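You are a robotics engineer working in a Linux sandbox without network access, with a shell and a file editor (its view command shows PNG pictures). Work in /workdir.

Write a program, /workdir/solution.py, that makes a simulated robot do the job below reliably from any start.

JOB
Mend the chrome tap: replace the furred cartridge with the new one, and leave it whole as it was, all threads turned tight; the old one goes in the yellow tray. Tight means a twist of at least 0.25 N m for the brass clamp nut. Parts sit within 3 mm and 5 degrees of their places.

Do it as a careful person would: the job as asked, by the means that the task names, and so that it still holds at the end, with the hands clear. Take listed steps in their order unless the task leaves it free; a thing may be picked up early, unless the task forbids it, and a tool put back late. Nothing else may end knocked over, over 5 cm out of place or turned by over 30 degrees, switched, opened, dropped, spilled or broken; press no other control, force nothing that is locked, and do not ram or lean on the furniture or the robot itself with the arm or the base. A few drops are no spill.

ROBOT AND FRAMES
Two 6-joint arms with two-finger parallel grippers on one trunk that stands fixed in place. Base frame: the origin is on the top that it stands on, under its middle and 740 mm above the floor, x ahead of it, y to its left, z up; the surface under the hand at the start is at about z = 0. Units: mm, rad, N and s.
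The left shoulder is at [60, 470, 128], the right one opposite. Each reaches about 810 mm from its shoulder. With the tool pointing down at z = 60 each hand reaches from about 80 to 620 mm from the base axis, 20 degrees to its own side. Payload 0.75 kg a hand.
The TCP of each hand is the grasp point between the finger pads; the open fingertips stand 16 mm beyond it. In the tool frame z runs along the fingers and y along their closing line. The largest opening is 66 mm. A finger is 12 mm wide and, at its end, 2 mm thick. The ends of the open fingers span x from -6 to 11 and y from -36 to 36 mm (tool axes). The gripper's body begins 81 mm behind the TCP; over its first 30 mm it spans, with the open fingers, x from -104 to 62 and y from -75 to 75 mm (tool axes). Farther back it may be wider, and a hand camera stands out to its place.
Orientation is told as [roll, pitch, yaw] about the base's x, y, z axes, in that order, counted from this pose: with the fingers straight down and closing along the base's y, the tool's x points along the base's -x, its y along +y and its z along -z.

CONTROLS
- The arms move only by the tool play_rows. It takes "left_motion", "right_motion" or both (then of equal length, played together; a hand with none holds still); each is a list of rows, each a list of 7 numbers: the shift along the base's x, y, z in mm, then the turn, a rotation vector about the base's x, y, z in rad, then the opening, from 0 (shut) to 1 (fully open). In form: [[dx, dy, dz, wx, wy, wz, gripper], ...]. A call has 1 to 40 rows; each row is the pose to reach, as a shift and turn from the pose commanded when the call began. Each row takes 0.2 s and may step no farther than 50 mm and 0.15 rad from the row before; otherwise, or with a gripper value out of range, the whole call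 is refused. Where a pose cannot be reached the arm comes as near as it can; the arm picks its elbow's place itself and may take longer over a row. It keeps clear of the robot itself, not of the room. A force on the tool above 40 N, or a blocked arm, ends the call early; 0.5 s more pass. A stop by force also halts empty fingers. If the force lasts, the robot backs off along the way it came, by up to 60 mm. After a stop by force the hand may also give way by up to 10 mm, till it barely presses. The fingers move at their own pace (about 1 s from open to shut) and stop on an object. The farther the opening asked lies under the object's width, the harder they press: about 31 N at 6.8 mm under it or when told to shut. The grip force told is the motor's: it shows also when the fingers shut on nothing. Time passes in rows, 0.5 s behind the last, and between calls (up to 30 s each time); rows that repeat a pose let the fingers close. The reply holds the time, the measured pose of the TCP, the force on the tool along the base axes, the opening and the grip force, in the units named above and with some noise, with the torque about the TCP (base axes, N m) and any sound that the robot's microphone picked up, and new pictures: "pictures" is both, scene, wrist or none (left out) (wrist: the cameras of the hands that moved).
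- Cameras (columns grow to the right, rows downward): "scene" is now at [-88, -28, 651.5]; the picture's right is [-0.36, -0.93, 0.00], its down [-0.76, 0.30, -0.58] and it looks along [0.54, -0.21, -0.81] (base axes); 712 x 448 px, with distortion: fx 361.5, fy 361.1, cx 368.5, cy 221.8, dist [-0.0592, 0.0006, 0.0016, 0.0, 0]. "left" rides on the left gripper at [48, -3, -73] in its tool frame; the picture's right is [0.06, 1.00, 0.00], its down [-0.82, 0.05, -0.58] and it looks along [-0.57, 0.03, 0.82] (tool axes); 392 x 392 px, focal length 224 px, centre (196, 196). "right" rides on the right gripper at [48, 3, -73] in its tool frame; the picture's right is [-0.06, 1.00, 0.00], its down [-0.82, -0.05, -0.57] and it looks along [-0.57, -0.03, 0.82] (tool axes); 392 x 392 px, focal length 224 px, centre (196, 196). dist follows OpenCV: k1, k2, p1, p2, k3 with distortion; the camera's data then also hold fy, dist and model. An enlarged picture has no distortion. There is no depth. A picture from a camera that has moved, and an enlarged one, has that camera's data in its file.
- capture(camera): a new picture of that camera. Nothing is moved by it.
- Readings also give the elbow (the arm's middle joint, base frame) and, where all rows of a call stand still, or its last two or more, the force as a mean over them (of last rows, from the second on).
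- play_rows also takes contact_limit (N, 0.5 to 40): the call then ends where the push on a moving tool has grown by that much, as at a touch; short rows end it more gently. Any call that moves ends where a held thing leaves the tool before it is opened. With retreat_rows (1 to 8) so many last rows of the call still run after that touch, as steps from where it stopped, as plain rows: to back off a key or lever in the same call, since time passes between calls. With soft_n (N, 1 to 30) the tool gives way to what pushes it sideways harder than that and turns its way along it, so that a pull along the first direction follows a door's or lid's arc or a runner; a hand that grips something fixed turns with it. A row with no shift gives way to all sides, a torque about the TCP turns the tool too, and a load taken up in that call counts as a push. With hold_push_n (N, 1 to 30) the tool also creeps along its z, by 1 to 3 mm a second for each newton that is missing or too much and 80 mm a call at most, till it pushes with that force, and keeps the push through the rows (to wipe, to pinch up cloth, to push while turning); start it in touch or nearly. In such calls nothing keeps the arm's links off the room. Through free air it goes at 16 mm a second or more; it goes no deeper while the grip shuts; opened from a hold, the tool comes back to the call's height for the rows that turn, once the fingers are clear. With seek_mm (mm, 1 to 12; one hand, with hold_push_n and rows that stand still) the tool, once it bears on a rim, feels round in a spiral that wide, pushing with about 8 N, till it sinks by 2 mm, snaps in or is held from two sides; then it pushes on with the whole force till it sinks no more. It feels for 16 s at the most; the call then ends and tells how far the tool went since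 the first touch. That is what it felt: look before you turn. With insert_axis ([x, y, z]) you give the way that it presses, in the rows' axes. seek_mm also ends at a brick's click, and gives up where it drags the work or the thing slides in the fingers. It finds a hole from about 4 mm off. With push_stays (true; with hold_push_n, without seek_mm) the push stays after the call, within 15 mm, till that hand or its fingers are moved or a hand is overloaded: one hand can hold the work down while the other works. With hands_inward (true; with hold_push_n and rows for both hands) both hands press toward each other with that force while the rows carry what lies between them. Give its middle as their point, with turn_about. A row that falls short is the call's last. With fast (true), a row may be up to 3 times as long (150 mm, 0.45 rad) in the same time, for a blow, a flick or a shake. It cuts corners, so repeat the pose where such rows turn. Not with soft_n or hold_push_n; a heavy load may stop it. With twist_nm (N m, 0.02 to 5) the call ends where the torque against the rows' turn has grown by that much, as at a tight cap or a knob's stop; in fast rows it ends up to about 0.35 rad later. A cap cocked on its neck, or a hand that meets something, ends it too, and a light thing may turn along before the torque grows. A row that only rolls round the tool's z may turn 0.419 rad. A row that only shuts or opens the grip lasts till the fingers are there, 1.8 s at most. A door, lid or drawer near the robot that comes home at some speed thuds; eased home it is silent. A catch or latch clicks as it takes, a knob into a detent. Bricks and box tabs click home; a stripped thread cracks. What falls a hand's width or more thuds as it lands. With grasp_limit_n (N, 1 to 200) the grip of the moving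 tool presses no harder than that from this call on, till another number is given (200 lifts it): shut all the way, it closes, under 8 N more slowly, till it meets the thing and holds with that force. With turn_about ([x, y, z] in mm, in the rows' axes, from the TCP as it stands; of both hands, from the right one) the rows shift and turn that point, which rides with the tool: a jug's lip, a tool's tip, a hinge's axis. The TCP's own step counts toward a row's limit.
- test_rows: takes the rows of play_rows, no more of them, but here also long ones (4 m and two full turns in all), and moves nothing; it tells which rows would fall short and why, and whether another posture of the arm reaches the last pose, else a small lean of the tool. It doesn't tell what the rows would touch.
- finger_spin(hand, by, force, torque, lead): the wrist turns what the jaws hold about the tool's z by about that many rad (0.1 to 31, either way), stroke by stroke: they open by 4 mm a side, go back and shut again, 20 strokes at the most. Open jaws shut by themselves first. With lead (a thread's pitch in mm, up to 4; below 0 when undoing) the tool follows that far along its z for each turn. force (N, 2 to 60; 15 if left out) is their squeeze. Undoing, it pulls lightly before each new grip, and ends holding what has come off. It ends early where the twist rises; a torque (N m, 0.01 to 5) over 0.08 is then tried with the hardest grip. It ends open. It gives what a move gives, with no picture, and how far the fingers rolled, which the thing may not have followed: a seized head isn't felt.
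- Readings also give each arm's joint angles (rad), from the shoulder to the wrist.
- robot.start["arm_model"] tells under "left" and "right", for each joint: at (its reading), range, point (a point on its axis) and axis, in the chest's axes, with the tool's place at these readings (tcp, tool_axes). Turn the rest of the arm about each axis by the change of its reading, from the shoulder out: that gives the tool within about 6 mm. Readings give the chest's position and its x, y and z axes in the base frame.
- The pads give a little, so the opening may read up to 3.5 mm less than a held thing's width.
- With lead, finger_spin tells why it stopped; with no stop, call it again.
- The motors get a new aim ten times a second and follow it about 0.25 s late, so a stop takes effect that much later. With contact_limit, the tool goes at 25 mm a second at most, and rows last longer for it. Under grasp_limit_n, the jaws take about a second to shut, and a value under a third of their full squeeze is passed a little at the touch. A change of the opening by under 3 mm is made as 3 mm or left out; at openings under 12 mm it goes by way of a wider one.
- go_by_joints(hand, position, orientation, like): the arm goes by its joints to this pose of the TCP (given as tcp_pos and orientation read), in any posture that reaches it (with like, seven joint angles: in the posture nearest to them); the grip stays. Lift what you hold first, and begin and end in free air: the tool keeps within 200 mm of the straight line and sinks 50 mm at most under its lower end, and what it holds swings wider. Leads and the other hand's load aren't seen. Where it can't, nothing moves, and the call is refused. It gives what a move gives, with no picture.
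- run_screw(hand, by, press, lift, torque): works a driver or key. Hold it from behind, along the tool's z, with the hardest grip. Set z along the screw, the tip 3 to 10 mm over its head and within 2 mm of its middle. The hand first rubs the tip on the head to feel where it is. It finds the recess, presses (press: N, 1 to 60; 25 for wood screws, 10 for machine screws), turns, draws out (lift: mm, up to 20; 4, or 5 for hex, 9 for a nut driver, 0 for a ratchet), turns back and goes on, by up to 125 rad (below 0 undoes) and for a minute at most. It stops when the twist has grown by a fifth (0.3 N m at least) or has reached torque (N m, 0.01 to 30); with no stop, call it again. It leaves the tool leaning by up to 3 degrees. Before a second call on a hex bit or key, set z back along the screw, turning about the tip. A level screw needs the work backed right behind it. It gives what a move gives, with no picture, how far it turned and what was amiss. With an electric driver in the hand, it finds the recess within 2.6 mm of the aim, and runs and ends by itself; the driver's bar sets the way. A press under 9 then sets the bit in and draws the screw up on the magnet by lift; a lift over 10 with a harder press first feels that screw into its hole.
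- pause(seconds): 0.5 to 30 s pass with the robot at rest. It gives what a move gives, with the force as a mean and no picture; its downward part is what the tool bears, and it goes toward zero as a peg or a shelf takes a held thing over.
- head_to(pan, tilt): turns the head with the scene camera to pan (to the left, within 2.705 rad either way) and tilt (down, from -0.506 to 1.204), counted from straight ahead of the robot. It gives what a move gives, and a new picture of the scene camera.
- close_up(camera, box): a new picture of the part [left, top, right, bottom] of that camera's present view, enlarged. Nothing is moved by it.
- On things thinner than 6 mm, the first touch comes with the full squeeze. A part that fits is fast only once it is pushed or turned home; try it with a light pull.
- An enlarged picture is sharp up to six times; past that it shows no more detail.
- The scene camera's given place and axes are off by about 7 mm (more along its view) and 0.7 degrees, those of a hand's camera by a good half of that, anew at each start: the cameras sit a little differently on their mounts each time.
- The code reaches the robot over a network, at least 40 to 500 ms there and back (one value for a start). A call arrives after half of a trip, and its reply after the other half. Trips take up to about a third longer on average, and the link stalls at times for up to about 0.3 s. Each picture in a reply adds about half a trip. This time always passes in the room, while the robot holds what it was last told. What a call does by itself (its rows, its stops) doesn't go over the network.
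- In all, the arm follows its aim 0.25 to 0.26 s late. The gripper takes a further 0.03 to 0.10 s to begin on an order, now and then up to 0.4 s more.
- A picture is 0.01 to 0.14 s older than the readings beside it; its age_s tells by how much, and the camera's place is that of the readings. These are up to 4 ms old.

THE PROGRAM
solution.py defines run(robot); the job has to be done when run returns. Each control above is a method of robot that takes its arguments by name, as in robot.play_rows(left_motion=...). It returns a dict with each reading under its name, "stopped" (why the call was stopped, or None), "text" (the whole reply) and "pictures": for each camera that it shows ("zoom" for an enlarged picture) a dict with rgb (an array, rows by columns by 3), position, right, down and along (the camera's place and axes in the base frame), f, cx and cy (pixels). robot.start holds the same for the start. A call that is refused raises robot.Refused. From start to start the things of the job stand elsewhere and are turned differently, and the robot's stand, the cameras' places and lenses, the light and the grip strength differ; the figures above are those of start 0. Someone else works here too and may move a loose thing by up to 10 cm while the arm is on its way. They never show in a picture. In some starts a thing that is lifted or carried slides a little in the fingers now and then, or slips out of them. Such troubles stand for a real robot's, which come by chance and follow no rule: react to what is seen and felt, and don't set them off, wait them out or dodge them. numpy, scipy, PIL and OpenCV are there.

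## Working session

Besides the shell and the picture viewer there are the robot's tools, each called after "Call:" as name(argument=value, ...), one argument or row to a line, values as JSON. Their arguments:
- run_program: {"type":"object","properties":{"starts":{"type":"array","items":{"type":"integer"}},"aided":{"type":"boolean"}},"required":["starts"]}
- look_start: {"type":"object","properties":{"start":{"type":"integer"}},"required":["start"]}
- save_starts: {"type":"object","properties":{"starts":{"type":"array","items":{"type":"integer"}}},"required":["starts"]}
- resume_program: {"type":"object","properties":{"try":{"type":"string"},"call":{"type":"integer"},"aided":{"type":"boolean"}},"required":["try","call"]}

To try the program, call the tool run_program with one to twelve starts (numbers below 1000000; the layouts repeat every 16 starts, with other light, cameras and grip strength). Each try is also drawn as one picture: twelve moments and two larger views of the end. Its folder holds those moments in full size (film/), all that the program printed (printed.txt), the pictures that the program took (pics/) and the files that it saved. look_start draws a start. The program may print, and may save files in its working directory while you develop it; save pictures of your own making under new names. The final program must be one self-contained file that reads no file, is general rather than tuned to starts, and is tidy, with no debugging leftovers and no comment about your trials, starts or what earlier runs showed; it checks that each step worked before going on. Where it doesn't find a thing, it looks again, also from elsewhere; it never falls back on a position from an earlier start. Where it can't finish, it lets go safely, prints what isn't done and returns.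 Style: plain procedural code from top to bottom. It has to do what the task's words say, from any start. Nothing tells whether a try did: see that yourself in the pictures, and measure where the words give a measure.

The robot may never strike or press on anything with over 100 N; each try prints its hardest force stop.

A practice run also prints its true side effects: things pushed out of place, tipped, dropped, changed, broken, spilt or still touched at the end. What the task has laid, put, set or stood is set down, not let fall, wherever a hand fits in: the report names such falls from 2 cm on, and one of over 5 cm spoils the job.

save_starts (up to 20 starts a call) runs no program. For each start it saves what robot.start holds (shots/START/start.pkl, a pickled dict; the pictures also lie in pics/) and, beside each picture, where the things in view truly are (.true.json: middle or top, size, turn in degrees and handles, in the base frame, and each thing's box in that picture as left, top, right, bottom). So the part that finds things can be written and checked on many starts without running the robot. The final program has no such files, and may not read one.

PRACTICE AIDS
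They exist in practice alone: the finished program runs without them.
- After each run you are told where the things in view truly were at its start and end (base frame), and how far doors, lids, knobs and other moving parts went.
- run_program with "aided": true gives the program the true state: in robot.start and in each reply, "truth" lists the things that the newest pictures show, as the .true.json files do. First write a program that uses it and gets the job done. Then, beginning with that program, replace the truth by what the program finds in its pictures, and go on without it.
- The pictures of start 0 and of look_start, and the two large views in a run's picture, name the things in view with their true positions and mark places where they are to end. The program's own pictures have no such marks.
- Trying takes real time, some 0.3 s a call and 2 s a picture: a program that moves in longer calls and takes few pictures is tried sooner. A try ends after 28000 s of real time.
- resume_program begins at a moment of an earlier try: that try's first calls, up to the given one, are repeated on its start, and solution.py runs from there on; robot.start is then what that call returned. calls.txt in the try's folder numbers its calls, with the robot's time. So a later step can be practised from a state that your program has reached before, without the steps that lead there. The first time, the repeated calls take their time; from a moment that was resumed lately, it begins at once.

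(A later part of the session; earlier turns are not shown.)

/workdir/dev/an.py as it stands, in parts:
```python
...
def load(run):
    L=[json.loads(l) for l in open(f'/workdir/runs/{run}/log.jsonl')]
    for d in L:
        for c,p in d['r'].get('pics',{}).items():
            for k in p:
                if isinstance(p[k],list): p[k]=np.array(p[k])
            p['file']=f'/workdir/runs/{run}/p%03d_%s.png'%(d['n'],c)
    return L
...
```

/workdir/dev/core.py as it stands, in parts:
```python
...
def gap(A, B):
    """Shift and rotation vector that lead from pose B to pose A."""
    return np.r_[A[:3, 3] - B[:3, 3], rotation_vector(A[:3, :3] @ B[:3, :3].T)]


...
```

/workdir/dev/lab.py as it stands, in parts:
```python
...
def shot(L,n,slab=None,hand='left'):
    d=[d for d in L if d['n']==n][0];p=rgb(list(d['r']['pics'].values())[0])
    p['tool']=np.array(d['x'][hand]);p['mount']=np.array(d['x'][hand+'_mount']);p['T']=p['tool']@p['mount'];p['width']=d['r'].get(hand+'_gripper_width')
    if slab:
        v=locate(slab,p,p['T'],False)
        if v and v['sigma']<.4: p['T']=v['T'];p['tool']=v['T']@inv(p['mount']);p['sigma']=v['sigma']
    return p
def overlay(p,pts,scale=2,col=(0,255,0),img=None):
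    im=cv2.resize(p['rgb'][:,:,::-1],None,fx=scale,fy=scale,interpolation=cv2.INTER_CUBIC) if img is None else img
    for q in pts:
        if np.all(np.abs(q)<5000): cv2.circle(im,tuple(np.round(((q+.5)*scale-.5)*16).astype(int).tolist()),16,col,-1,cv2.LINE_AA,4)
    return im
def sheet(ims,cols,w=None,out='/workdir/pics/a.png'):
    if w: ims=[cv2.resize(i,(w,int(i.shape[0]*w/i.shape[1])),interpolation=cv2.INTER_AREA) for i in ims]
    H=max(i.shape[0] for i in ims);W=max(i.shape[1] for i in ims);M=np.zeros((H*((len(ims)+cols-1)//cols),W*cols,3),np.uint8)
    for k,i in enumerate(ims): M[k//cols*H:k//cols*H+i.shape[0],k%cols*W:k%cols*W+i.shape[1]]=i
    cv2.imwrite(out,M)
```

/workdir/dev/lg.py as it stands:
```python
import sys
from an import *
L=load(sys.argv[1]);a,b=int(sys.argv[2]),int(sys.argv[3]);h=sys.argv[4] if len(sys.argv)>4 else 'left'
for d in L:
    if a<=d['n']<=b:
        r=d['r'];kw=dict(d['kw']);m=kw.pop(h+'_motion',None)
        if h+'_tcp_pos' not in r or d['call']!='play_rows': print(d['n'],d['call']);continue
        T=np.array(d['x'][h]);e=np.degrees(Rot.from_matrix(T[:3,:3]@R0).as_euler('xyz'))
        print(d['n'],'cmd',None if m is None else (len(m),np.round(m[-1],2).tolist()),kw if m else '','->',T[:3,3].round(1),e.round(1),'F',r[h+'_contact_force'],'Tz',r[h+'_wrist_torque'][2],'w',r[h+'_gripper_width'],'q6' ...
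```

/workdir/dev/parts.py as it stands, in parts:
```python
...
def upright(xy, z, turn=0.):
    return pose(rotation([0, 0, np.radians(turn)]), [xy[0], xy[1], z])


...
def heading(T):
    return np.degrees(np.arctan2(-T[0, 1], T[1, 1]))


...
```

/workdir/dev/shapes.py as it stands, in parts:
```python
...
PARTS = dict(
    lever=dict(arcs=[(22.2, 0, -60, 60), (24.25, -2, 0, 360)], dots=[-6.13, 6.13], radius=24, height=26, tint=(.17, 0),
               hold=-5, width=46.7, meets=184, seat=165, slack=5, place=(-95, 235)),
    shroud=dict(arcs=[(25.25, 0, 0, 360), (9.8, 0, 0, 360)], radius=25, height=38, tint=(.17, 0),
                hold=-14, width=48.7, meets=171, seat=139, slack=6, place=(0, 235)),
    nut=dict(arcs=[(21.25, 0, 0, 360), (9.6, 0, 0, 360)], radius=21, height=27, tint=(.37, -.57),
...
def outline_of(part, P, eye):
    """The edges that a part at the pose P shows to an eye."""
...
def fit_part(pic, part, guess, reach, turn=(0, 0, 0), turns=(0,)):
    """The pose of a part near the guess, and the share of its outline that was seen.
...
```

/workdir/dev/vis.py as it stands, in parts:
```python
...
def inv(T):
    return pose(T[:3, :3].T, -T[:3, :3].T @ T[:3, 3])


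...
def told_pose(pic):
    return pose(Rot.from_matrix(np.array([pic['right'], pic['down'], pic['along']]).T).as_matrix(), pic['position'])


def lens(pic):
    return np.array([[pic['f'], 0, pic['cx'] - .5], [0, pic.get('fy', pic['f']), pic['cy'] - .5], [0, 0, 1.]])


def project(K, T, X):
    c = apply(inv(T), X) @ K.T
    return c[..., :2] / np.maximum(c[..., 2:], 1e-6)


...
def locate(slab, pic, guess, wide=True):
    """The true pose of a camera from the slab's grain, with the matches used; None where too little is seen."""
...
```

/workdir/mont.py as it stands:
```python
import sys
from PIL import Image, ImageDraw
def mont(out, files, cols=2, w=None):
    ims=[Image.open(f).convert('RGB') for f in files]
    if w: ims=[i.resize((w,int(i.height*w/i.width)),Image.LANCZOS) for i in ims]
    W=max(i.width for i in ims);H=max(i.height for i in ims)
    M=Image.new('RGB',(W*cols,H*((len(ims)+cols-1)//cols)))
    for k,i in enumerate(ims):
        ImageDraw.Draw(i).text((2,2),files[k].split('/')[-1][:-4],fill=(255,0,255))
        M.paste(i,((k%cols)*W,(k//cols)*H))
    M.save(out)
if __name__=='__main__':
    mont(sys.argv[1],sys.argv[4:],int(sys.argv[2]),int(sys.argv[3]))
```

```bash
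cd /workdir/dev; python3 lg.py 031_start11 94 103 | cut -c1-230; python3 lg.py 031_start25 117 124 | cut -c1-230; cat > t41.py <<'EOF'
from lab import *
D=[]
for s in (1,3,7,8,10,13,15,16,25,30):
    run='031_start%d'%s;L=load(run)
    for i,d in enumerate(L):
        m=d['kw'].get('left_motion')
        if m and len(m)==1 and not any(m[0][:6]) and i>44 and len(d['kw'])==1:
            a,b=np.array(L[i-1]['x']['left']),np.array(d['x']['left'])
            prev=L[i-1]['kw'];pm=prev.get('left_motion',[[0]*7])
            D.append((m[0][6]==0,'hold_push_n' in prev,len(pm),*(b-a)[:3,3],s,i,d['r']['left_gripper_width']))
D=np.array(D,float)
for shut in (1,0):
    m=(D[:,0]==shut)&(D[:,1]==0)
    print(shut,m.sum(),D[m,3:6].mean(0),D[m,3:6].std(0),np.abs(D[m,3:6]).max(0))
    print(D[m][(np.abs(D[m,5])>3)|(np.hypot(D[m,3],D[m,4])>1.6)].round(1))
EOF
python3 t41.py
```

```text
94 cmd (3, [-2.88, 1.59, -2.27, -0.05, -0.03, 0.01, 1.0]) {} -> [  2.   -2.  169.6] [ -0.1  -0.4 -35. ] F [13.8, -18.1, 5.4] Tz 0.0 w 66.0 q6 0.314 
95 cmd (3, [-1.7, 2.38, -16.21, 0.01, 0.01, 0.0, 1.0]) {} -> [ -1.4   1.4 150.9] [  0.    0.9 -35.1] F [13.9, -18.8, 4.0] Tz 0.0 w 66.0 q6 0.312 
96 cmd (2, [1.84, -0.84, -13.36, -0.0, -0.01, 0.01, 1.0]) {} -> [ -0.2   0.9 137.9] [  0.1   0.6 -35.2] F [13.7, -17.1, 3.3] Tz -0.01 w 66.0 q6 0.311 
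97 cmd (2, [0.6, -0.37, -11.64, -0.0, -0.0, 0.01, 1.0]) {} -> [ -0.1   1.4 125.4] [  0.2   0.4 -35. ] F [13.5, -16.2, 3.1] Tz -0.03 w 66.0 q6 0.314 
98 cmd (1, [0.0, 0.0, 0.0, 0.0, 0.0, 0.0, 0.85]) {} -> [ -0.6   2.2 126. ] [  0.1  -0.3 -35. ] F [-0.4, -1.5, -4.1] Tz 0.04 w 56.0 q6 0.314 
99 cmd (1, [1.6, -2.44, -3.6, 0.01, 0.01, -0.0, 0.85]) {} -> [  0.7  -0.1 135.9] [ -0.2  -1.  -35. ] F [-9.4, 12.7, -3.9] Tz 0.04 w 56.0 q6 0.312 
100 cmd (1, [0.34, -0.25, -8.23, 0.01, 0.01, 0.0, 0.85]) {} -> [  0.6  -0.7 128.9] [ -0.    0.  -35.1] F [-7.4, 8.6, -2.4] Tz 0.02 w 56.0 q6 0.312 
101 cmd (8, [-0.0, -0.0, -0.0, -0.04, -0.31, -2.9, 0.85]) {} -> [  1.3  -0.2 127.7] [ -0.4  -0.9 158.6] F [-5.8, 7.4, -2.7] Tz 0.04 w 56.0 q6 -2.59 
102 cmd (1, [0.0, 0.0, 0.0, 0.0, 0.0, 0.0, 0.0]) {} -> [  3.6   1.6 127.6] [ -0.8  -0.7 158.1] F [-1.5, 3.0, 3.4] Tz -0.06 w 39.4 q6 -2.602 
103 cmd (13, [0.02, 0.13, 1.23, 0.08, 0.55, 5.17, 0.0]) {} -> [ 19.3  16.7 130.9] [  0.7   0.7 -45.2] F [-2.8, 4.4, -1.7] Tz 0.01 w 0.0 q6 0.093 stopped in row 7 (left hand): the held thing left the tool; 
117 cmd (1, [0.0, 0.0, 0.0, 0.0, 0.0, 0.0, 0.0]) {} -> [  0.4  -0.4 129.8] [ -0.2  -0.1 159.1] F [-9.4, 12.6, 0.5] Tz 0.08 w 40.8 q6 -2.592 
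118 cmd (13, [-0.03, -0.01, 1.24, -0.13, -0.04, 5.2, 0.0]) {} -> [  0.9  -0.1 130.7] [-0.1 -0.4 96.5] F [4.6, -5.8, 4.6] Tz 0.02 w 40.8 q6 2.597 
119 cmd (2, [0.32, -0.56, 13.67, -0.0, -0.0, 0.0, 0.0]) {} -> [  0.8  -0.6 145.3] [-0.3 -0.1 96.7] F [-10.6, 14.7, -4.7] Tz -0.03 w 41.9 q6 2.602 
120 cmd (1, [0.07, 0.69, -5.62, 0.01, 0.0, -0.0, 0.0]) {} -> [  0.6  -0.9 145.8] [-0.3  0.  96.7] F [-0.8, 1.7, 7.0] Tz -0.01 w 40.8 q6 2.602 
121 cmd (1, [0.5, 0.73, -5.09, 0.01, 0.0, -0.0, 0.0]) {} -> [  0.6  -0.8 145.8] [-0.5  0.2 96.6] F [-3.0, 3.7, 10.9] Tz -0.01 w 40.8 q6 2.602 
122 close_up
123 cmd (4, [1.0, 0.05, -15.11, 0.01, 0.0, -0.0, 0.0]) {} -> [  0.6  -1.4 144.4] [-0.6  0.8 95.7] F [-2.4, 3.7, 20.8] Tz -0.1 w 40.2 q6 2.587 
124 cmd (1, [0.0, 0.0, 0.0, 0.0, 0.0, 0.0, 0.85]) {} -> [  0.8  -1.5 144.4] [-0.8  0.8 95.7] F [1.0, -1.2, 1.1] Tz -0.02 w 56.4 q6 2.585 
1 181 [-0.072 -0.071 -0.02 ] [0.785 0.86  1.286] [3.438 5.163 7.418]
[[  1.    0.    1.   -3.4  -0.5  -3.9   1.   53.   48.3]
 [  1.    0.    1.   -1.   -1.6  -0.8   1.   67.   46.9]
 [  1.    0.    2.   -2.   -1.7   0.2   1.   88.   48.3]
 [  1.    0.    2.   -0.6   0.3  -3.3   1.  249.   16.5]
 [  1.    0.    2.   -1.2  -1.4  -0.7   1.  282.   30. ]
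 [  1.    0.    7.    2.   -0.1  -0.4   3.  123.   40.8]
 [  1.    0.    1.   -1.   -1.5  -0.1   3.  257.   30. ]
 [  1.    0.    3.   -1.2  -1.2  -0.    3.  324.   40.8]
 [  1.    0.    1.    0.8   1.4   0.2   7.  311.   40. ]
 [  1.    0.    8.    2.2   1.8   2.3   8.   99.   40.2]
 [  1.    0.    1.    0.2  -0.8   3.9   8.  141.   30.1]
 [  1.    0.    1.    0.3   1.1   4.1   8.  225.   16.5]
 [  1.    0.    2.    1.6   1.3  -0.1   8.  244.   30.7]
 [  1.    0.    2.   -2.3  -3.8  -0.6  10.  257.   30.2]
 [  1.    0.    7.    0.5   0.7   3.   10.  328.   40.3]
 [  1.    0.    1.    1.7  -0.1   0.3  10.  395.   47.2]
 [  1.    0.    1.   -1.5  -1.   -0.8  15.   78.   49.1]
 [  1.    0.    1.    1.2  -0.9   7.4  15.  163.   16.4]
 [  1.    0.    1.    0.5   5.2  -0.3  15.  341.   30.8]
 [  1.    0.    1.   -0.   -0.4   4.   15.  391.   39.8]
 [  1.    0.    1.   -0.6  -1.    3.3  15.  418.   39.8]
 [  1.    0.    1.   -1.2  -3.1  -0.   16.  271.   29.8]
 [  1.    0.    1.    3.1   2.9   0.2  25.  186.   40.2]
 [  1.    0.    2.   -1.9  -2.3  -0.2  25.  316.   30. ]
 [  1.    0.    1.    1.8  -0.5   1.5  25.  357.   41. ]
 [  1.    0.    1.    1.   -1.1   4.   30.  153.   30. ]
 [  1.    0.    1.   -1.6  -0.6   0.1  30.  333.   40. ]]
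0 176 [ 0.039  0.065 -0.527] [0.886 0.566 2.248] [ 7.86  2.5  14.89]
[[  0.    0.    1.    7.9  -0.4  14.    1.   56.   65.9]
 [  0.    0.    1.    0.4   1.1  -3.2   1.  326.   56.4]
 [  0.    0.    1.   -0.7   1.4  -3.2   1.  398.   65.9]
 [  0.    0.    1.   -1.9   0.3   7.5   1.  404.   30. ]
 [  0.    0.    1.    1.4  -0.8 -14.9   3.  365.   29.6]
 [  0.    0.    1.   -0.9   0.7  -4.3   3.  393.   66. ]
 [  0.    0.   13.    1.   -1.    4.4   7.  105.   55.9]
 [  0.    0.   13.    1.   -1.4   3.2   7.  115.   55.9]
 [  0.    0.    1.   -0.4  -0.2  -4.9   7.  269.   66. ]
 [  0.    0.    1.    0.5   0.9  -6.    7.  399.   65.8]
 [  0.    0.    1.   -1.6   1.3  -3.2   7.  405.   29.8]
 [  0.    0.    1.    0.7   1.2  -4.8  10.  416.   65.9]
 [  0.    0.    1.   -0.1   0.3  -3.2  13.  308.   56.1]
 [  0.    0.   13.    2.6  -1.6   1.3  15.  121.   56.2]
 [  0.    0.   13.    1.5  -0.6   1.3  15.  130.   56.2]
 [  0.    0.    1.    0.8   0.8  -3.   15.  354.   65.9]
 [  0.    0.    1.   -0.1   1.1  -4.   15.  447.   65.9]
 [  0.    0.    1.    1.9  -2.5  -2.8  15.  485.   65.9]
 [  0.    0.    1.   -2.1   1.5   1.1  15.  491.   30. ]
 [  0.    0.    1.   -0.7   0.4  -4.   16.  282.   65.9]
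 [  0.    0.    1.   -0.3  -1.   -4.   16.  324.   56. ]
 [  0.    0.    1.   -2.1   0.5  -2.9  16.  421.   65.9]
 [  0.    0.    2.   -2.   -1.7   3.   25.  137.   65.6]
 [  0.    0.    1.   -1.    1.7  -4.6  30.  287.   66. ]
 [  0.    0.   13.   -0.1   0.1  -4.1  30.  322.   56. ]
 [  0.    0.   13.    1.7  -0.2   1.4  30.  329.   56. ]
 [  0.    0.    1.   -1.    1.6  -3.4  30.  418.   66. ]]
```

```bash
cd /workdir/runs; for r in 027_start11 031_start11 031_start8 031_start3 031_start10 031_start30; do echo $r; grep -E "fingers|calibration" $r/dev.txt | head -2; sed -n '/strip nut/,/set_down nut/p' $r/dev.txt | grep -E "grip|roll|fit nut \(4" | cut -c1-120; done; grep -E "grip (lever|shroud)" 031_start11/dev.txt; grep -E "fit (lever|shroud) \(10" 031_start11/dev.txt | head; grep held 031_start11/dev.txt
```

```text
027_start11
9 fingers [ 0.394  3.453 -3.361  0.003  0.005 -0.005] 0.99
25 calibration left 0.38 8
031_start11
9 fingers [ 0.456  3.458 -3.37   0.003  0.004 -0.005] 0.99
25 calibration left 0.48 8
93   fit nut (4, 4, 0) [  0.8  -0.2 133. ] lean [ 0. -0.] seen 0.88 | T  [390, 41, 119] y-90 t0
102 grip nut p [  3.6   1.6 127.6] o [ -0.8  -0.7 158.1] F [-1.5, 3.0, 3.4] Tz -0.06 w 39.4 q6 -2.60
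103 roll 5.20 p [ 19.3  16.7 130.9] o [  0.7   0.7 -45.2] F [-2.8, 4.4, -1.7] Tz 0.01 w 0.0 q6 0.09
114 grip nut p [ 18.1   1.8 135. ] o [  1.6   2.7 165.6] F [15.4, -12.6, 3.6] Tz 0.15 w 0.0 q6 -2.49
    regrip_nut(job, PARTS['nut']['seat'] + min(1.25 * stroke, 4.5), -2.6)
  File "solution.py", line 962, in regrip_nut
031_start8
9 fingers [ -0.867   2.071 -12.952  -0.002  -0.     -0.   ] 1.0
25 calibration left 0.53 8
91   fit nut (4, 4, 0) [  0.9  -0.6 133. ] lean [ 0. -0.] seen 0.82 | T  [390, 41, 119] y-90 t0
99 grip nut p [  1.6   0.9 130.3] o [ -0.4  -0.3 159.2] F [7.9, -9.2, 8.2] Tz 0.03 w 40.2 q6 -2.60
100 roll 5.20 p [ -1.3  -0.9 130.1] o [ 0.  -0.2 96.1] F [-5.3, 7.6, 1.1] Tz -0.04 w 40.0 q6 2.59
105 grip nut p [  1.8   0.3 126.7] o [ -0.2   0.  159.3] F [4.6, -5.2, 4.9] Tz 0.07 w 40.2 q6 -2.60
106 roll 5.20 p [ -1.2  -0.6 127.6] o [ 0.1 -0.2 96.1] F [-5.5, 7.7, -1.6] Tz -0.04 w 40.0 q6 2.59
110 grip nut p [  1.5   0.5 128.4] o [ -0.1  -0.  159.1] F [-3.0, 4.5, 0.7] Tz -0.02 w 40.2 q6 -2.60
111 roll 5.20 p [ -1.1  -0.3 129.1] o [ 0.1 -0.2 96.4] F [-3.1, 4.2, 1.5] Tz -0.08 w 40.0 q6 2.59
115 grip nut p [  1.6   0.5 129.8] o [ -0.3  -0.1 159.3] F [-1.6, 2.6, 2.3] Tz -0.02 w 40.2 q6 -2.60
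116 roll 5.20 p [ -0.4  -1.3 130.7] o [-0.2 -0.1 96.7] F [2.0, -3.5, 3.6] Tz 0.01 w 40.2 q6 2.60
031_start3
9 fingers [-0.215  0.762 -0.439 -0.003  0.007 -0.005] 0.96
25 calibration left 0.24 8
96   fit nut (4, 4, 0) [  0.7   0.  133. ] lean [ 0. -0.] seen 0.89 | T  [389, 41, 119] y-90 t0
107 grip nut p [  1.5   0.3 127.4] o [ -0.   -0.1 157.1] F [5.7, -7.4, 7.3] Tz -0.02 w 40.4 q6 -2.59
108 roll 5.20 p [  0.4  -1.5 128.1] o [-0.1  0.3 94.1] F [-9.6, 11.7, -4.4] Tz -0.04 w 40.0 q6 2.60
113 grip nut p [  1.5  -0.3 130.4] o [ -0.    0.1 156.6] F [0.9, -0.6, 3.8] Tz 0.01 w 40.0 q6 -2.60
114 roll 5.20 p [  0.2  -0.9 131.4] o [-0.2  0.4 93.7] F [-9.1, 12.9, 0.9] Tz -0.05 w 40.0 q6 2.59
118 grip nut p [  1.5  -0.1 131.5] o [  0.2   0.  157.1] F [-7.8, 10.4, -0.4] Tz 0.06 w 40.4 q6 -2.59
119 roll 5.20 p [  0.5  -0.5 132.4] o [ 0.   0.2 94.1] F [-9.4, 12.5, -3.5] Tz -0.05 w 40.4 q6 2.60
123 grip nut p [  2.5  -0.5 132.9] o [  0.1   0.3 157. ] F [5.9, -7.5, 6.7] Tz 0.04 w 40.8 q6 -2.59
124 roll 5.20 p [  0.4  -1.3 133.5] o [-0.2  0.3 94.3] F [-1.9, 3.2, 0.6] Tz -0.02 w 40.8 q6 2.60
031_start10
9 fingers [-1.111 -3.003 -1.968 -0.001 -0.004 -0.   ] 0.97
25 calibration left 0.37 8
101   fit nut (4, 4, 0) [  0.8   0.1 133. ] lean [ 0. -0.] seen 0.83 | T  [390, 41, 119] y-90 t0
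112 grip nut p [  0.    0.3 127. ] o [ -0.1  -0.5 161.6] F [-11.0, 14.4, -0.9] Tz 0.04 w 40.0 q6 -2.59
113 roll 5.20 p [  0.8   1.  127.8] o [ 0.1  0.  99.3] F [5.4, -8.1, 8.2] Tz -0.06 w 40.0 q6 2.61
117 grip nut p [  0.2   0.1 126.6] o [ -0.1  -0.5 160.8] F [4.3, -4.8, 5.7] Tz -0.03 w 40.0 q6 -2.60
118 roll 5.20 p [  0.8   0.5 127.9] o [ 0.2  0.1 98.1] F [0.4, -0.9, 2.6] Tz -0.06 w 40.0 q6 2.59
122 grip nut p [  0.3  -0.1 128.6] o [  0.1  -0.4 161. ] F [-2.5, 2.0, 0.4] Tz 0.02 w 40.0 q6 -2.60
123 roll 5.20 p [  0.8   0.2 129.8] o [ 0.2  0.  98.3] F [-9.0, 13.0, 0.0] Tz -0.07 w 40.0 q6 2.59
131 grip nut p [ -0.1   0.3 133.2] o [  0.2   0.4 162.1] F [13.0, -16.1, 3.3] Tz -0.04 w 40.7 q6 -2.58
132 roll 5.20 p [  0.5   0.9 136.4] o [-0.6  0.3 99.5] F [-2.3, 3.7, -5.0] Tz -0.01 w 40.3 q6 2.62
031_start30
9 fingers [ 3.382  2.699 -2.154 -0.002 -0.001 -0.002] 0.97
25 calibration left 0.44 8
92   fit nut (4, 4, 0) [  0.6  -0.1 133. ] lean [ 0. -0.] seen 0.90 | T  [391, 41, 119] y-89 t0
103 grip nut p [  1.1  -0.  123.1] o [ -0.1  -0.3 161.4] F [7.3, -8.9, 5.8] Tz -0.01 w 40.0 q6 -2.59
104 roll 5.20 p [  1.    0.4 124. ] o [ 0.9 -0.1 98.8] F [9.0, -11.2, 9.0] Tz -0.1 w 39.8 q6 2.60
113 grip nut p [  0.6  -0.2 127.2] o [ -0.1  -0.2 161.1] F [10.0, -13.6, -0.4] Tz -0.03 w 39.8 q6 -2.59
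114 roll 5.20 p [  0.8   0.  128.6] o [ 0.4  0.2 98.8] F [11.4, -12.6, 1.3] Tz -0.08 w 39.8 q6 2.60
119 grip nut p [ -0.7   0.4 128.4] o [ -0.   -0.2 161.1] F [8.5, -10.1, 0.3] Tz -0.01 w 40.4 q6 -2.59
120 roll 5.20 p [  0.4   1.1 129.8] o [ 0.3  0.1 98.5] F [13.2, -16.6, 4.1] Tz -0.04 w 40.0 q6 2.60
127 grip nut p [  1.1  -0.4 132.5] o [  0.2  -0.  161.4] F [-0.9, 0.7, 3.1] Tz 0.05 w 40.2 q6 -2.59
128 roll 5.20 p [  0.8  -1.1 132.6] o [ 0.6  0.3 98.9] F [-1.3, 0.7, 3.8] Tz -0.01 w 40.0 q6 2.60
53 grip lever p [  3.7  -2.8 161.1] o [ -0.1 -20.  -34.6] F [-3.0, 3.6, 1.6] Tz -0.08 w 46.8 q6 0.39
75 grip shroud p [  4.7  -2.6 125.7] o [  0.   -0.4 -34.8] F [9.5, -11.6, 0.2] Tz 0.02 w 48.2 q6 0.32
55   fit lever (10, 2, 10) [  1.3   2.1 192.4] lean [-2.7  1.3] seen 0.82 | T  [359, 41, 178] y-89 t2
56   fit lever (10, 2, 10) [  1.4   2.1 192.3] lean [-2.7  1.5] seen 0.83 | T  [359, 41, 178] y-89 t2
61   fit lever (10, 2, 10) [-97.9 238.4  49.6] lean [-0.  -0.2] seen 0.85 | T  [260, 278, 38] y-90 t1
81   fit shroud (10, 2, 10) [ -2.3   0.8 207. ] lean [-0.1  0.4] seen 0.89 | T  [387, 42, 187] y-89 t0
86   fit shroud (10, 2, 10) [ -2.7 236.6  64. ] lean [0.1 0.4] seen 0.92 | T  [389, 276, 47] y-90 t1
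55   held [ 4.2  0.4 -5.8] yaw 0.7
56   held [ 4.2  0.4 -5.7] yaw 0.5
61   held [ 4.3  0.4 -6.1] yaw -0.1
81   held [ 8.6  0.3 -9.5] yaw -34.8
86   held [ 8.6  0.4 -9.4] yaw -34.9
103 !! stopped in row 7 (left hand): the held thing left the tool; the commanded pose is now the measured one
```

```bash
cd /workdir/runs; for s in 1 3 7 8 10 13 15 16 25 30; do echo -n "$s: "; grep "fit stem (4" 031_start$s/dev.txt | tail -1 | cut -c1-150; done; for s in 1 3 7 10 13 15 16 25 30; do echo -n "$s nut: "; grep -E "fit nut" 031_start$s/dev.txt | tail -2 | sed 's/.*| T//' | tr '\n' ' '; grep -E "roll -(3.9|0.5)" 031_start$s/dev.txt | sed 's/.*Tz/Tz/' | tr '\n' ' '; echo; done
```

```text
1: 271   fit stem (4, 4, 3) [  1.4  -0.3 144.6] lean [ 2.4 -0.2] seen 0.85 | T new [391, 40, 118] y-90 t0 fur [253, -185, 26] y17 t90
3: 242   fit stem (4, 4, 3) [  1.   -0.8 142.2] lean [ 0.6 -0.4] seen 0.84 | T new [389, 40, 118] y-92 t0 fur [253, -180, 26] y19 t90
7: 242   fit stem (4, 4, 3) [  0.2  -0.5 144.9] lean [ 0.2 -0.2] seen 0.77 | T new [390, 40, 118] y-90 t0 fur [253, -182, 26] y19 t90
8: 233   fit stem (4, 4, 3) [  0.7  -0.3 143. ] lean [ 0.8 -0.5] seen 0.81 | T new [391, 41, 118] y-89 t0 fur [248, -187, 26] y19 t90
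10: 246   fit stem (4, 4, 3) [  1.5  -0.  142.1] lean [ 0.8 -0.4] seen 0.79 | T new [390, 41, 118] y89 t0 fur [255, -187, 26] y18 t90
13: 250   fit stem (4, 4, 3) [  0.9  -0.2 143.3] lean [ 0.5 -0.4] seen 0.90 | T new [389, 41, 118] y-88 t0 fur [256, -181, 26] y21 t90
15: 326   fit stem (4, 4, 3) [ -0.3  -0.3 144.3] lean [ 0.3 -0.4] seen 0.73 | T new [389, 41, 118] y-90 t0 fur [253, -181, 26] y19 t90
16: 256   fit stem (4, 4, 3) [  1.   -1.1 141.3] lean [ 0.7 -2.4] seen 0.78 | T new [289, 41, 118] y91 t0 fur [144, -188, 25] y-162 t90
25: 305   fit stem (4, 4, 3) [  1.4  -0.9 142.3] lean [ 0.8 -0.5] seen 0.79 | T new [391, 41, 118] y-91 t0 fur [253, -182, 26] y20 t90
30: 253   fit stem (4, 4, 3) [  1.1  -0.4 142.4] lean [ 0.8 -0.5] seen 0.82 | T new [391, 41, 118] y-90 t0 fur [248, -184, 26] y25 t90
1 nut:   [391, 41, 124] y-133 t0   [391, 41, 119] y-118 t0 Tz -0.14 w 40.3 q6 -0.47 Tz -0.02 w 40.7 q6 0.50 
3 nut:   [389, 41, 124] y-106 t0   [389, 41, 119] y-91 t0 Tz -0.17 w 40.0 q6 -0.45 Tz -0.08 w 41.2 q6 0.49 
7 nut:   [390, 41, 124] y-137 t0   [390, 41, 119] y-124 t0 Tz -0.16 w 40.1 q6 -0.50 Tz 0.0 w 40.3 q6 0.51 
10 nut:   [390, 41, 124] y-131 t0   [390, 41, 119] y-117 t0 Tz -0.15 w 40.0 q6 -0.43 Tz -0.05 w 40.7 q6 0.49 
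13 nut:   [389, 41, 124] y-113 t0   [389, 41, 119] y-99 t0 Tz -0.57 w 39.8 q6 -0.52 Tz -0.06 w 39.8 q6 0.49 
15 nut:   [390, 41, 124] y-102 t0   [389, 41, 119] y-104 t0 Tz -0.44 w 41.0 q6 -0.76 Tz -0.06 w 39.8 q6 0.48 
16 nut:   [289, 41, 124] y-130 t0   [290, 41, 119] y-117 t0 Tz -0.34 w 41.0 q6 -0.39 Tz -0.02 w 40.0 q6 0.31 
25 nut:   [390, 41, 124] y54 t0   [390, 41, 119] y70 t0 Tz -0.27 w 40.8 q6 -0.35 Tz -0.01 w 40.0 q6 0.32 
30 nut:   [390, 41, 124] y-129 t0   [389, 42, 119] y-116 t0 Tz -0.26 w 40.0 q6 -0.42 Tz -0.09 w 41.0 q6 0.49 
```

```bash
cd /workdir; python3 mont.py pics/a.png 4 330 runs/031_start10/p246_zoom.png runs/031_start16/p256_zoom.png runs/031_start13/p250_zoom.png runs/031_start3/p242_zoom.png runs/031_start13/p179_zoom.png runs/031_start13/p19[0-9]_zoom.png 2>&1 | tail -1; ls runs/031_start13/ | grep -E "p1[6-9]"
```

```text
FileNotFoundError: [Errno 2] No such file or directory: 'runs/031_start13/p179_zoom.png'
p161_zoom.png
p164_zoom.png
p176_zoom.png
p180_zoom.png
p181_right.png
p189_zoom.png
p192_zoom.png
p194_zoom.png
```

View /workdir/pics/a.png

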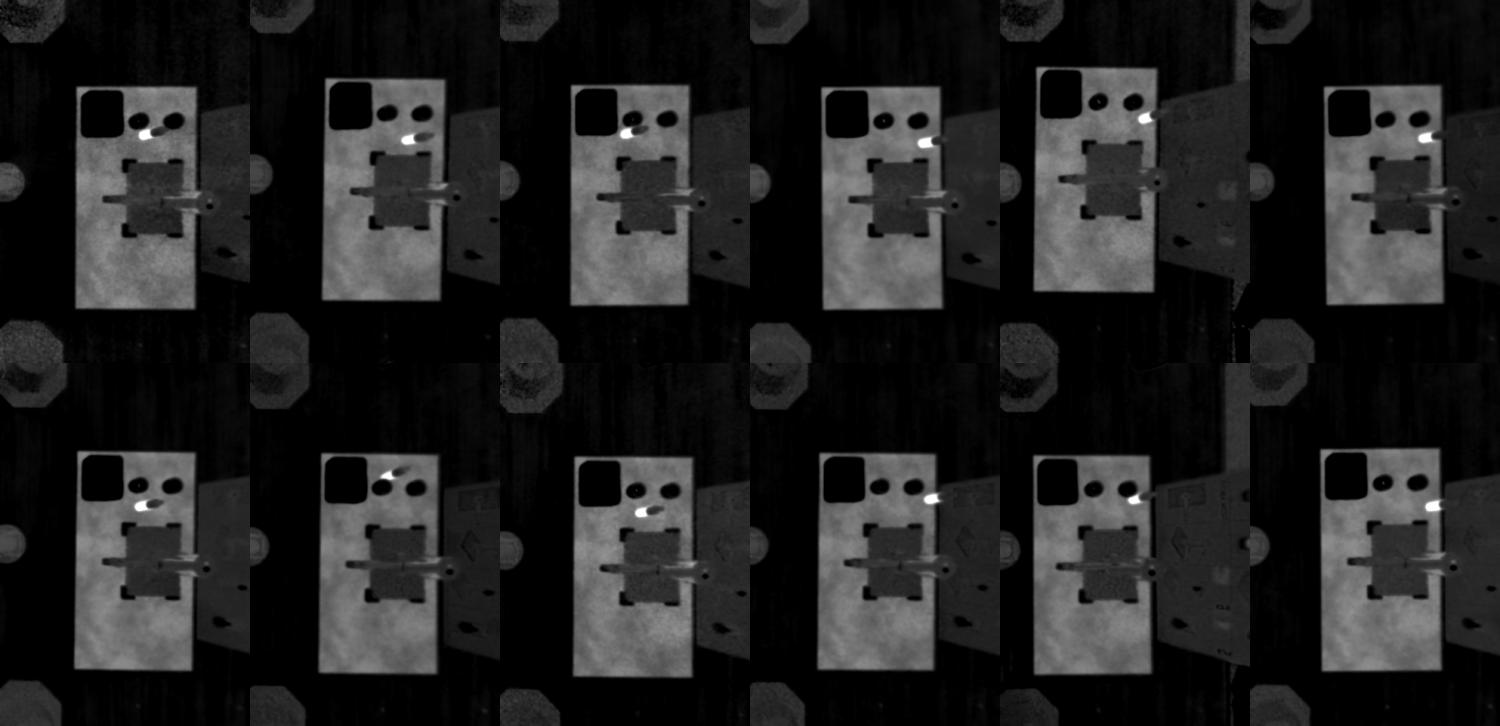

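```bash
cd /workdir; python3 mont.py pics/a.png 3 440 runs/031_start10/p246_zoom.png runs/031_start16/p256_zoom.png runs/031_start13/p250_zoom.png runs/031_start3/p242_zoom.png runs/031_start13/p176_zoom.png runs/031_start13/p194_zoom.png 2>&1 | tail -1
```

```text
(no output)
```

View /workdir/pics/a.png

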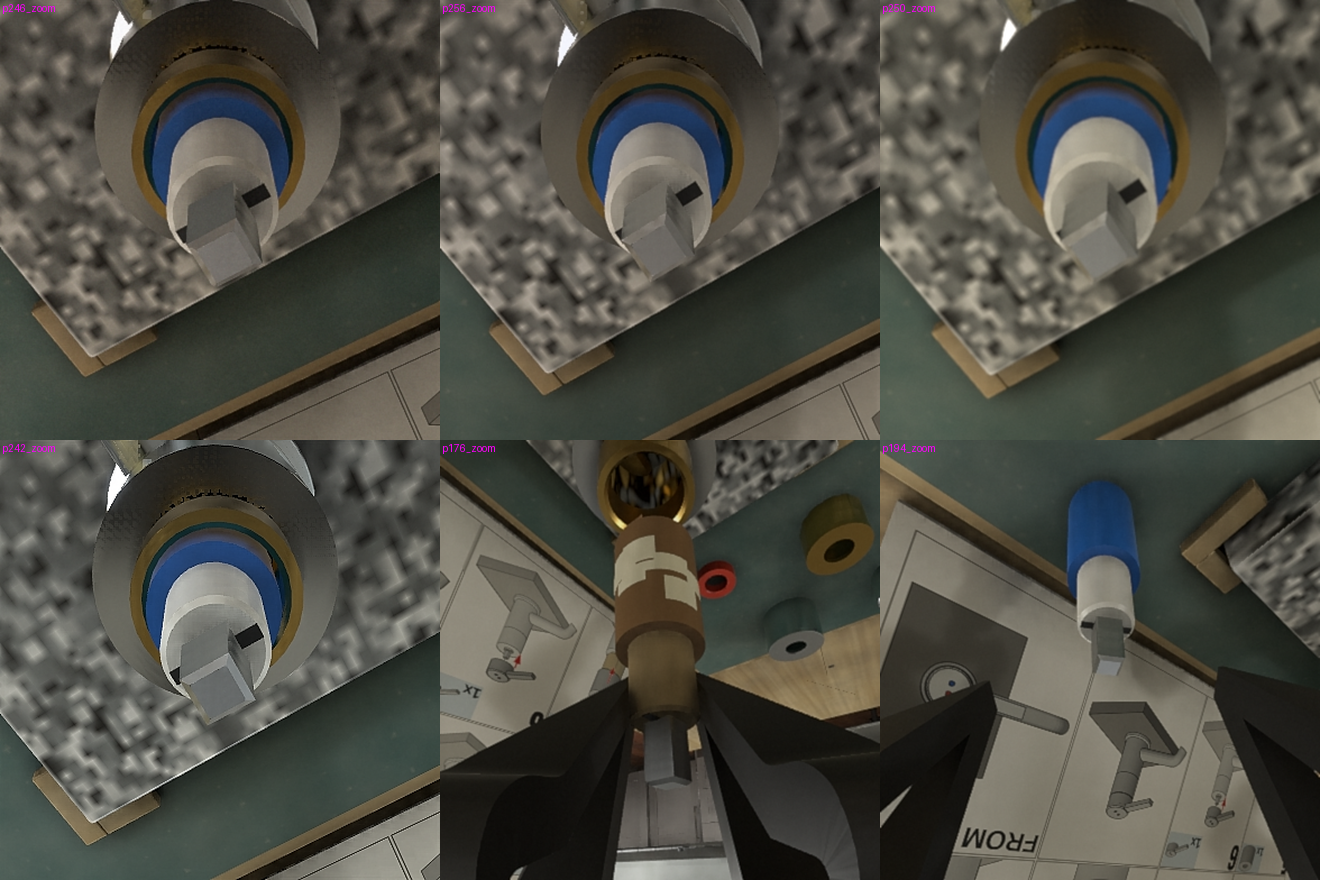

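```bash
cd /workdir/dev; cat > t42.py <<'EOF'
from lab import *
import lab
run='031_start15';L=load(run);job=pickle.load(open('/workdir/runs/%s/state_253.pkl'%run,'rb'))
ims=[]
for n in (257,272,285,301,313,326):
    w=shot(L,n-1);p=shot(L,n)
    v=locate(job['slab'],w,w['T'],False)
    p['T']=v['T']@inv(told_pose(w))@told_pose(p)
    print(n,'trim',gap(v['T'],w['T']).round(3),'sig %.2f'%v['sigma'],len(v['spots']),'moved',gap(told_pose(p),told_pose(w)).round(3))
    guess=upright(job['axis'],146)
    for reach in ((4,4,3),(1,1,4),(.3,.3,4)):
        P,seen=fit_part(p,PARTS['stem'],guess,reach,(.01,.01,.05),range(0,90,6))
        print('   ',reach,P[:3,3].round(1),'%.1f %.2f'%(heading(P),seen))
        if reach[0]==4: ims.append(overlay(p,project(lens(p),p['T'],outline_of(PARTS['stem'],P,p['T'][:3,3])[:,:3]),1))
print(job['axis'])
sheet(ims,3,440)
EOF
python3 t42.py
```

```text
257 trim [ 1.867 -2.144 -0.988  0.008  0.007 -0.001] sig 0.07 189 moved [ 0.   0.  -0.1  0.   0.   0. ]
    (4, 4, 3) [  1.   -1.1 146.9] 77.6 0.86
    (1, 1, 4) [  1.   -1.  147.2] 77.8 0.84
    (0.3, 0.3, 4) [  1.   -1.  147.2] 77.7 0.84
272 trim [ 0.027  0.122  2.005 -0.007 -0.006  0.001] sig 0.07 199 moved [ 0.  0.  0. -0. -0.  0.]
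    (4, 4, 3) [ -0.5   0.6 149.9] 0.2 0.83
    (1, 1, 4) [  0.5  -0.3 143. ] -0.6 0.85
    (0.3, 0.3, 4) [  0.5  -0.4 143. ] -0.6 0.84
285 trim [-1.256  1.589  1.745 -0.009 -0.007  0.001] sig 0.07 194 moved [ 0.2   -0.3   -3.1    0.007  0.005  0.   ]
    (4, 4, 3) [  1.9  -2.5 144.8] -1.7 0.82
    (1, 1, 4) [ -1.4   0.8 155.2] -0.2 0.71
    (0.3, 0.3, 4) [ -1.4   0.8 155.2] -0.2 0.71
301 trim [-0.282  0.547 -2.838  0.008  0.008 -0.002] sig 0.07 199 moved [ 0.1  0.  -0.2  0.   0.   0. ]
    (4, 4, 3) [ -0.5  -0.2 148.3] 0.2 0.86
    (1, 1, 4) [ -0.4  -0.2 147.9] 0.7 0.81
    (0.3, 0.3, 4) [ -0.4  -0.2 147.8] 0.7 0.81
313 trim [ 0.018 -0.272 -0.281  0.001 -0.001  0.001] sig 0.07 189 moved [ 0.4    0.    -4.9    0.007  0.006  0.   ]
    (4, 4, 3) [  0.9  -0.7 145.1] 2.1 0.83
    (1, 1, 4) [  0.8  -0.5 145.3] 1.6 0.78
    (0.3, 0.3, 4) [  0.8  -0.5 145.3] 1.5 0.79
326 trim [-0.275  0.298  0.253 -0.001 -0.001  0.   ] sig 0.07 193 moved [ 0.   0.   0.1 -0.  -0.   0. ]
    (4, 4, 3) [ -0.   -0.4 143.7] 0.1 0.72
    (1, 1, 4) [  0.2  -0.5 142.8] -0.2 0.78
    (0.3, 0.3, 4) [  0.3  -0.5 142.7] -0.2 0.79
[ 0.749 -0.34 ]
```

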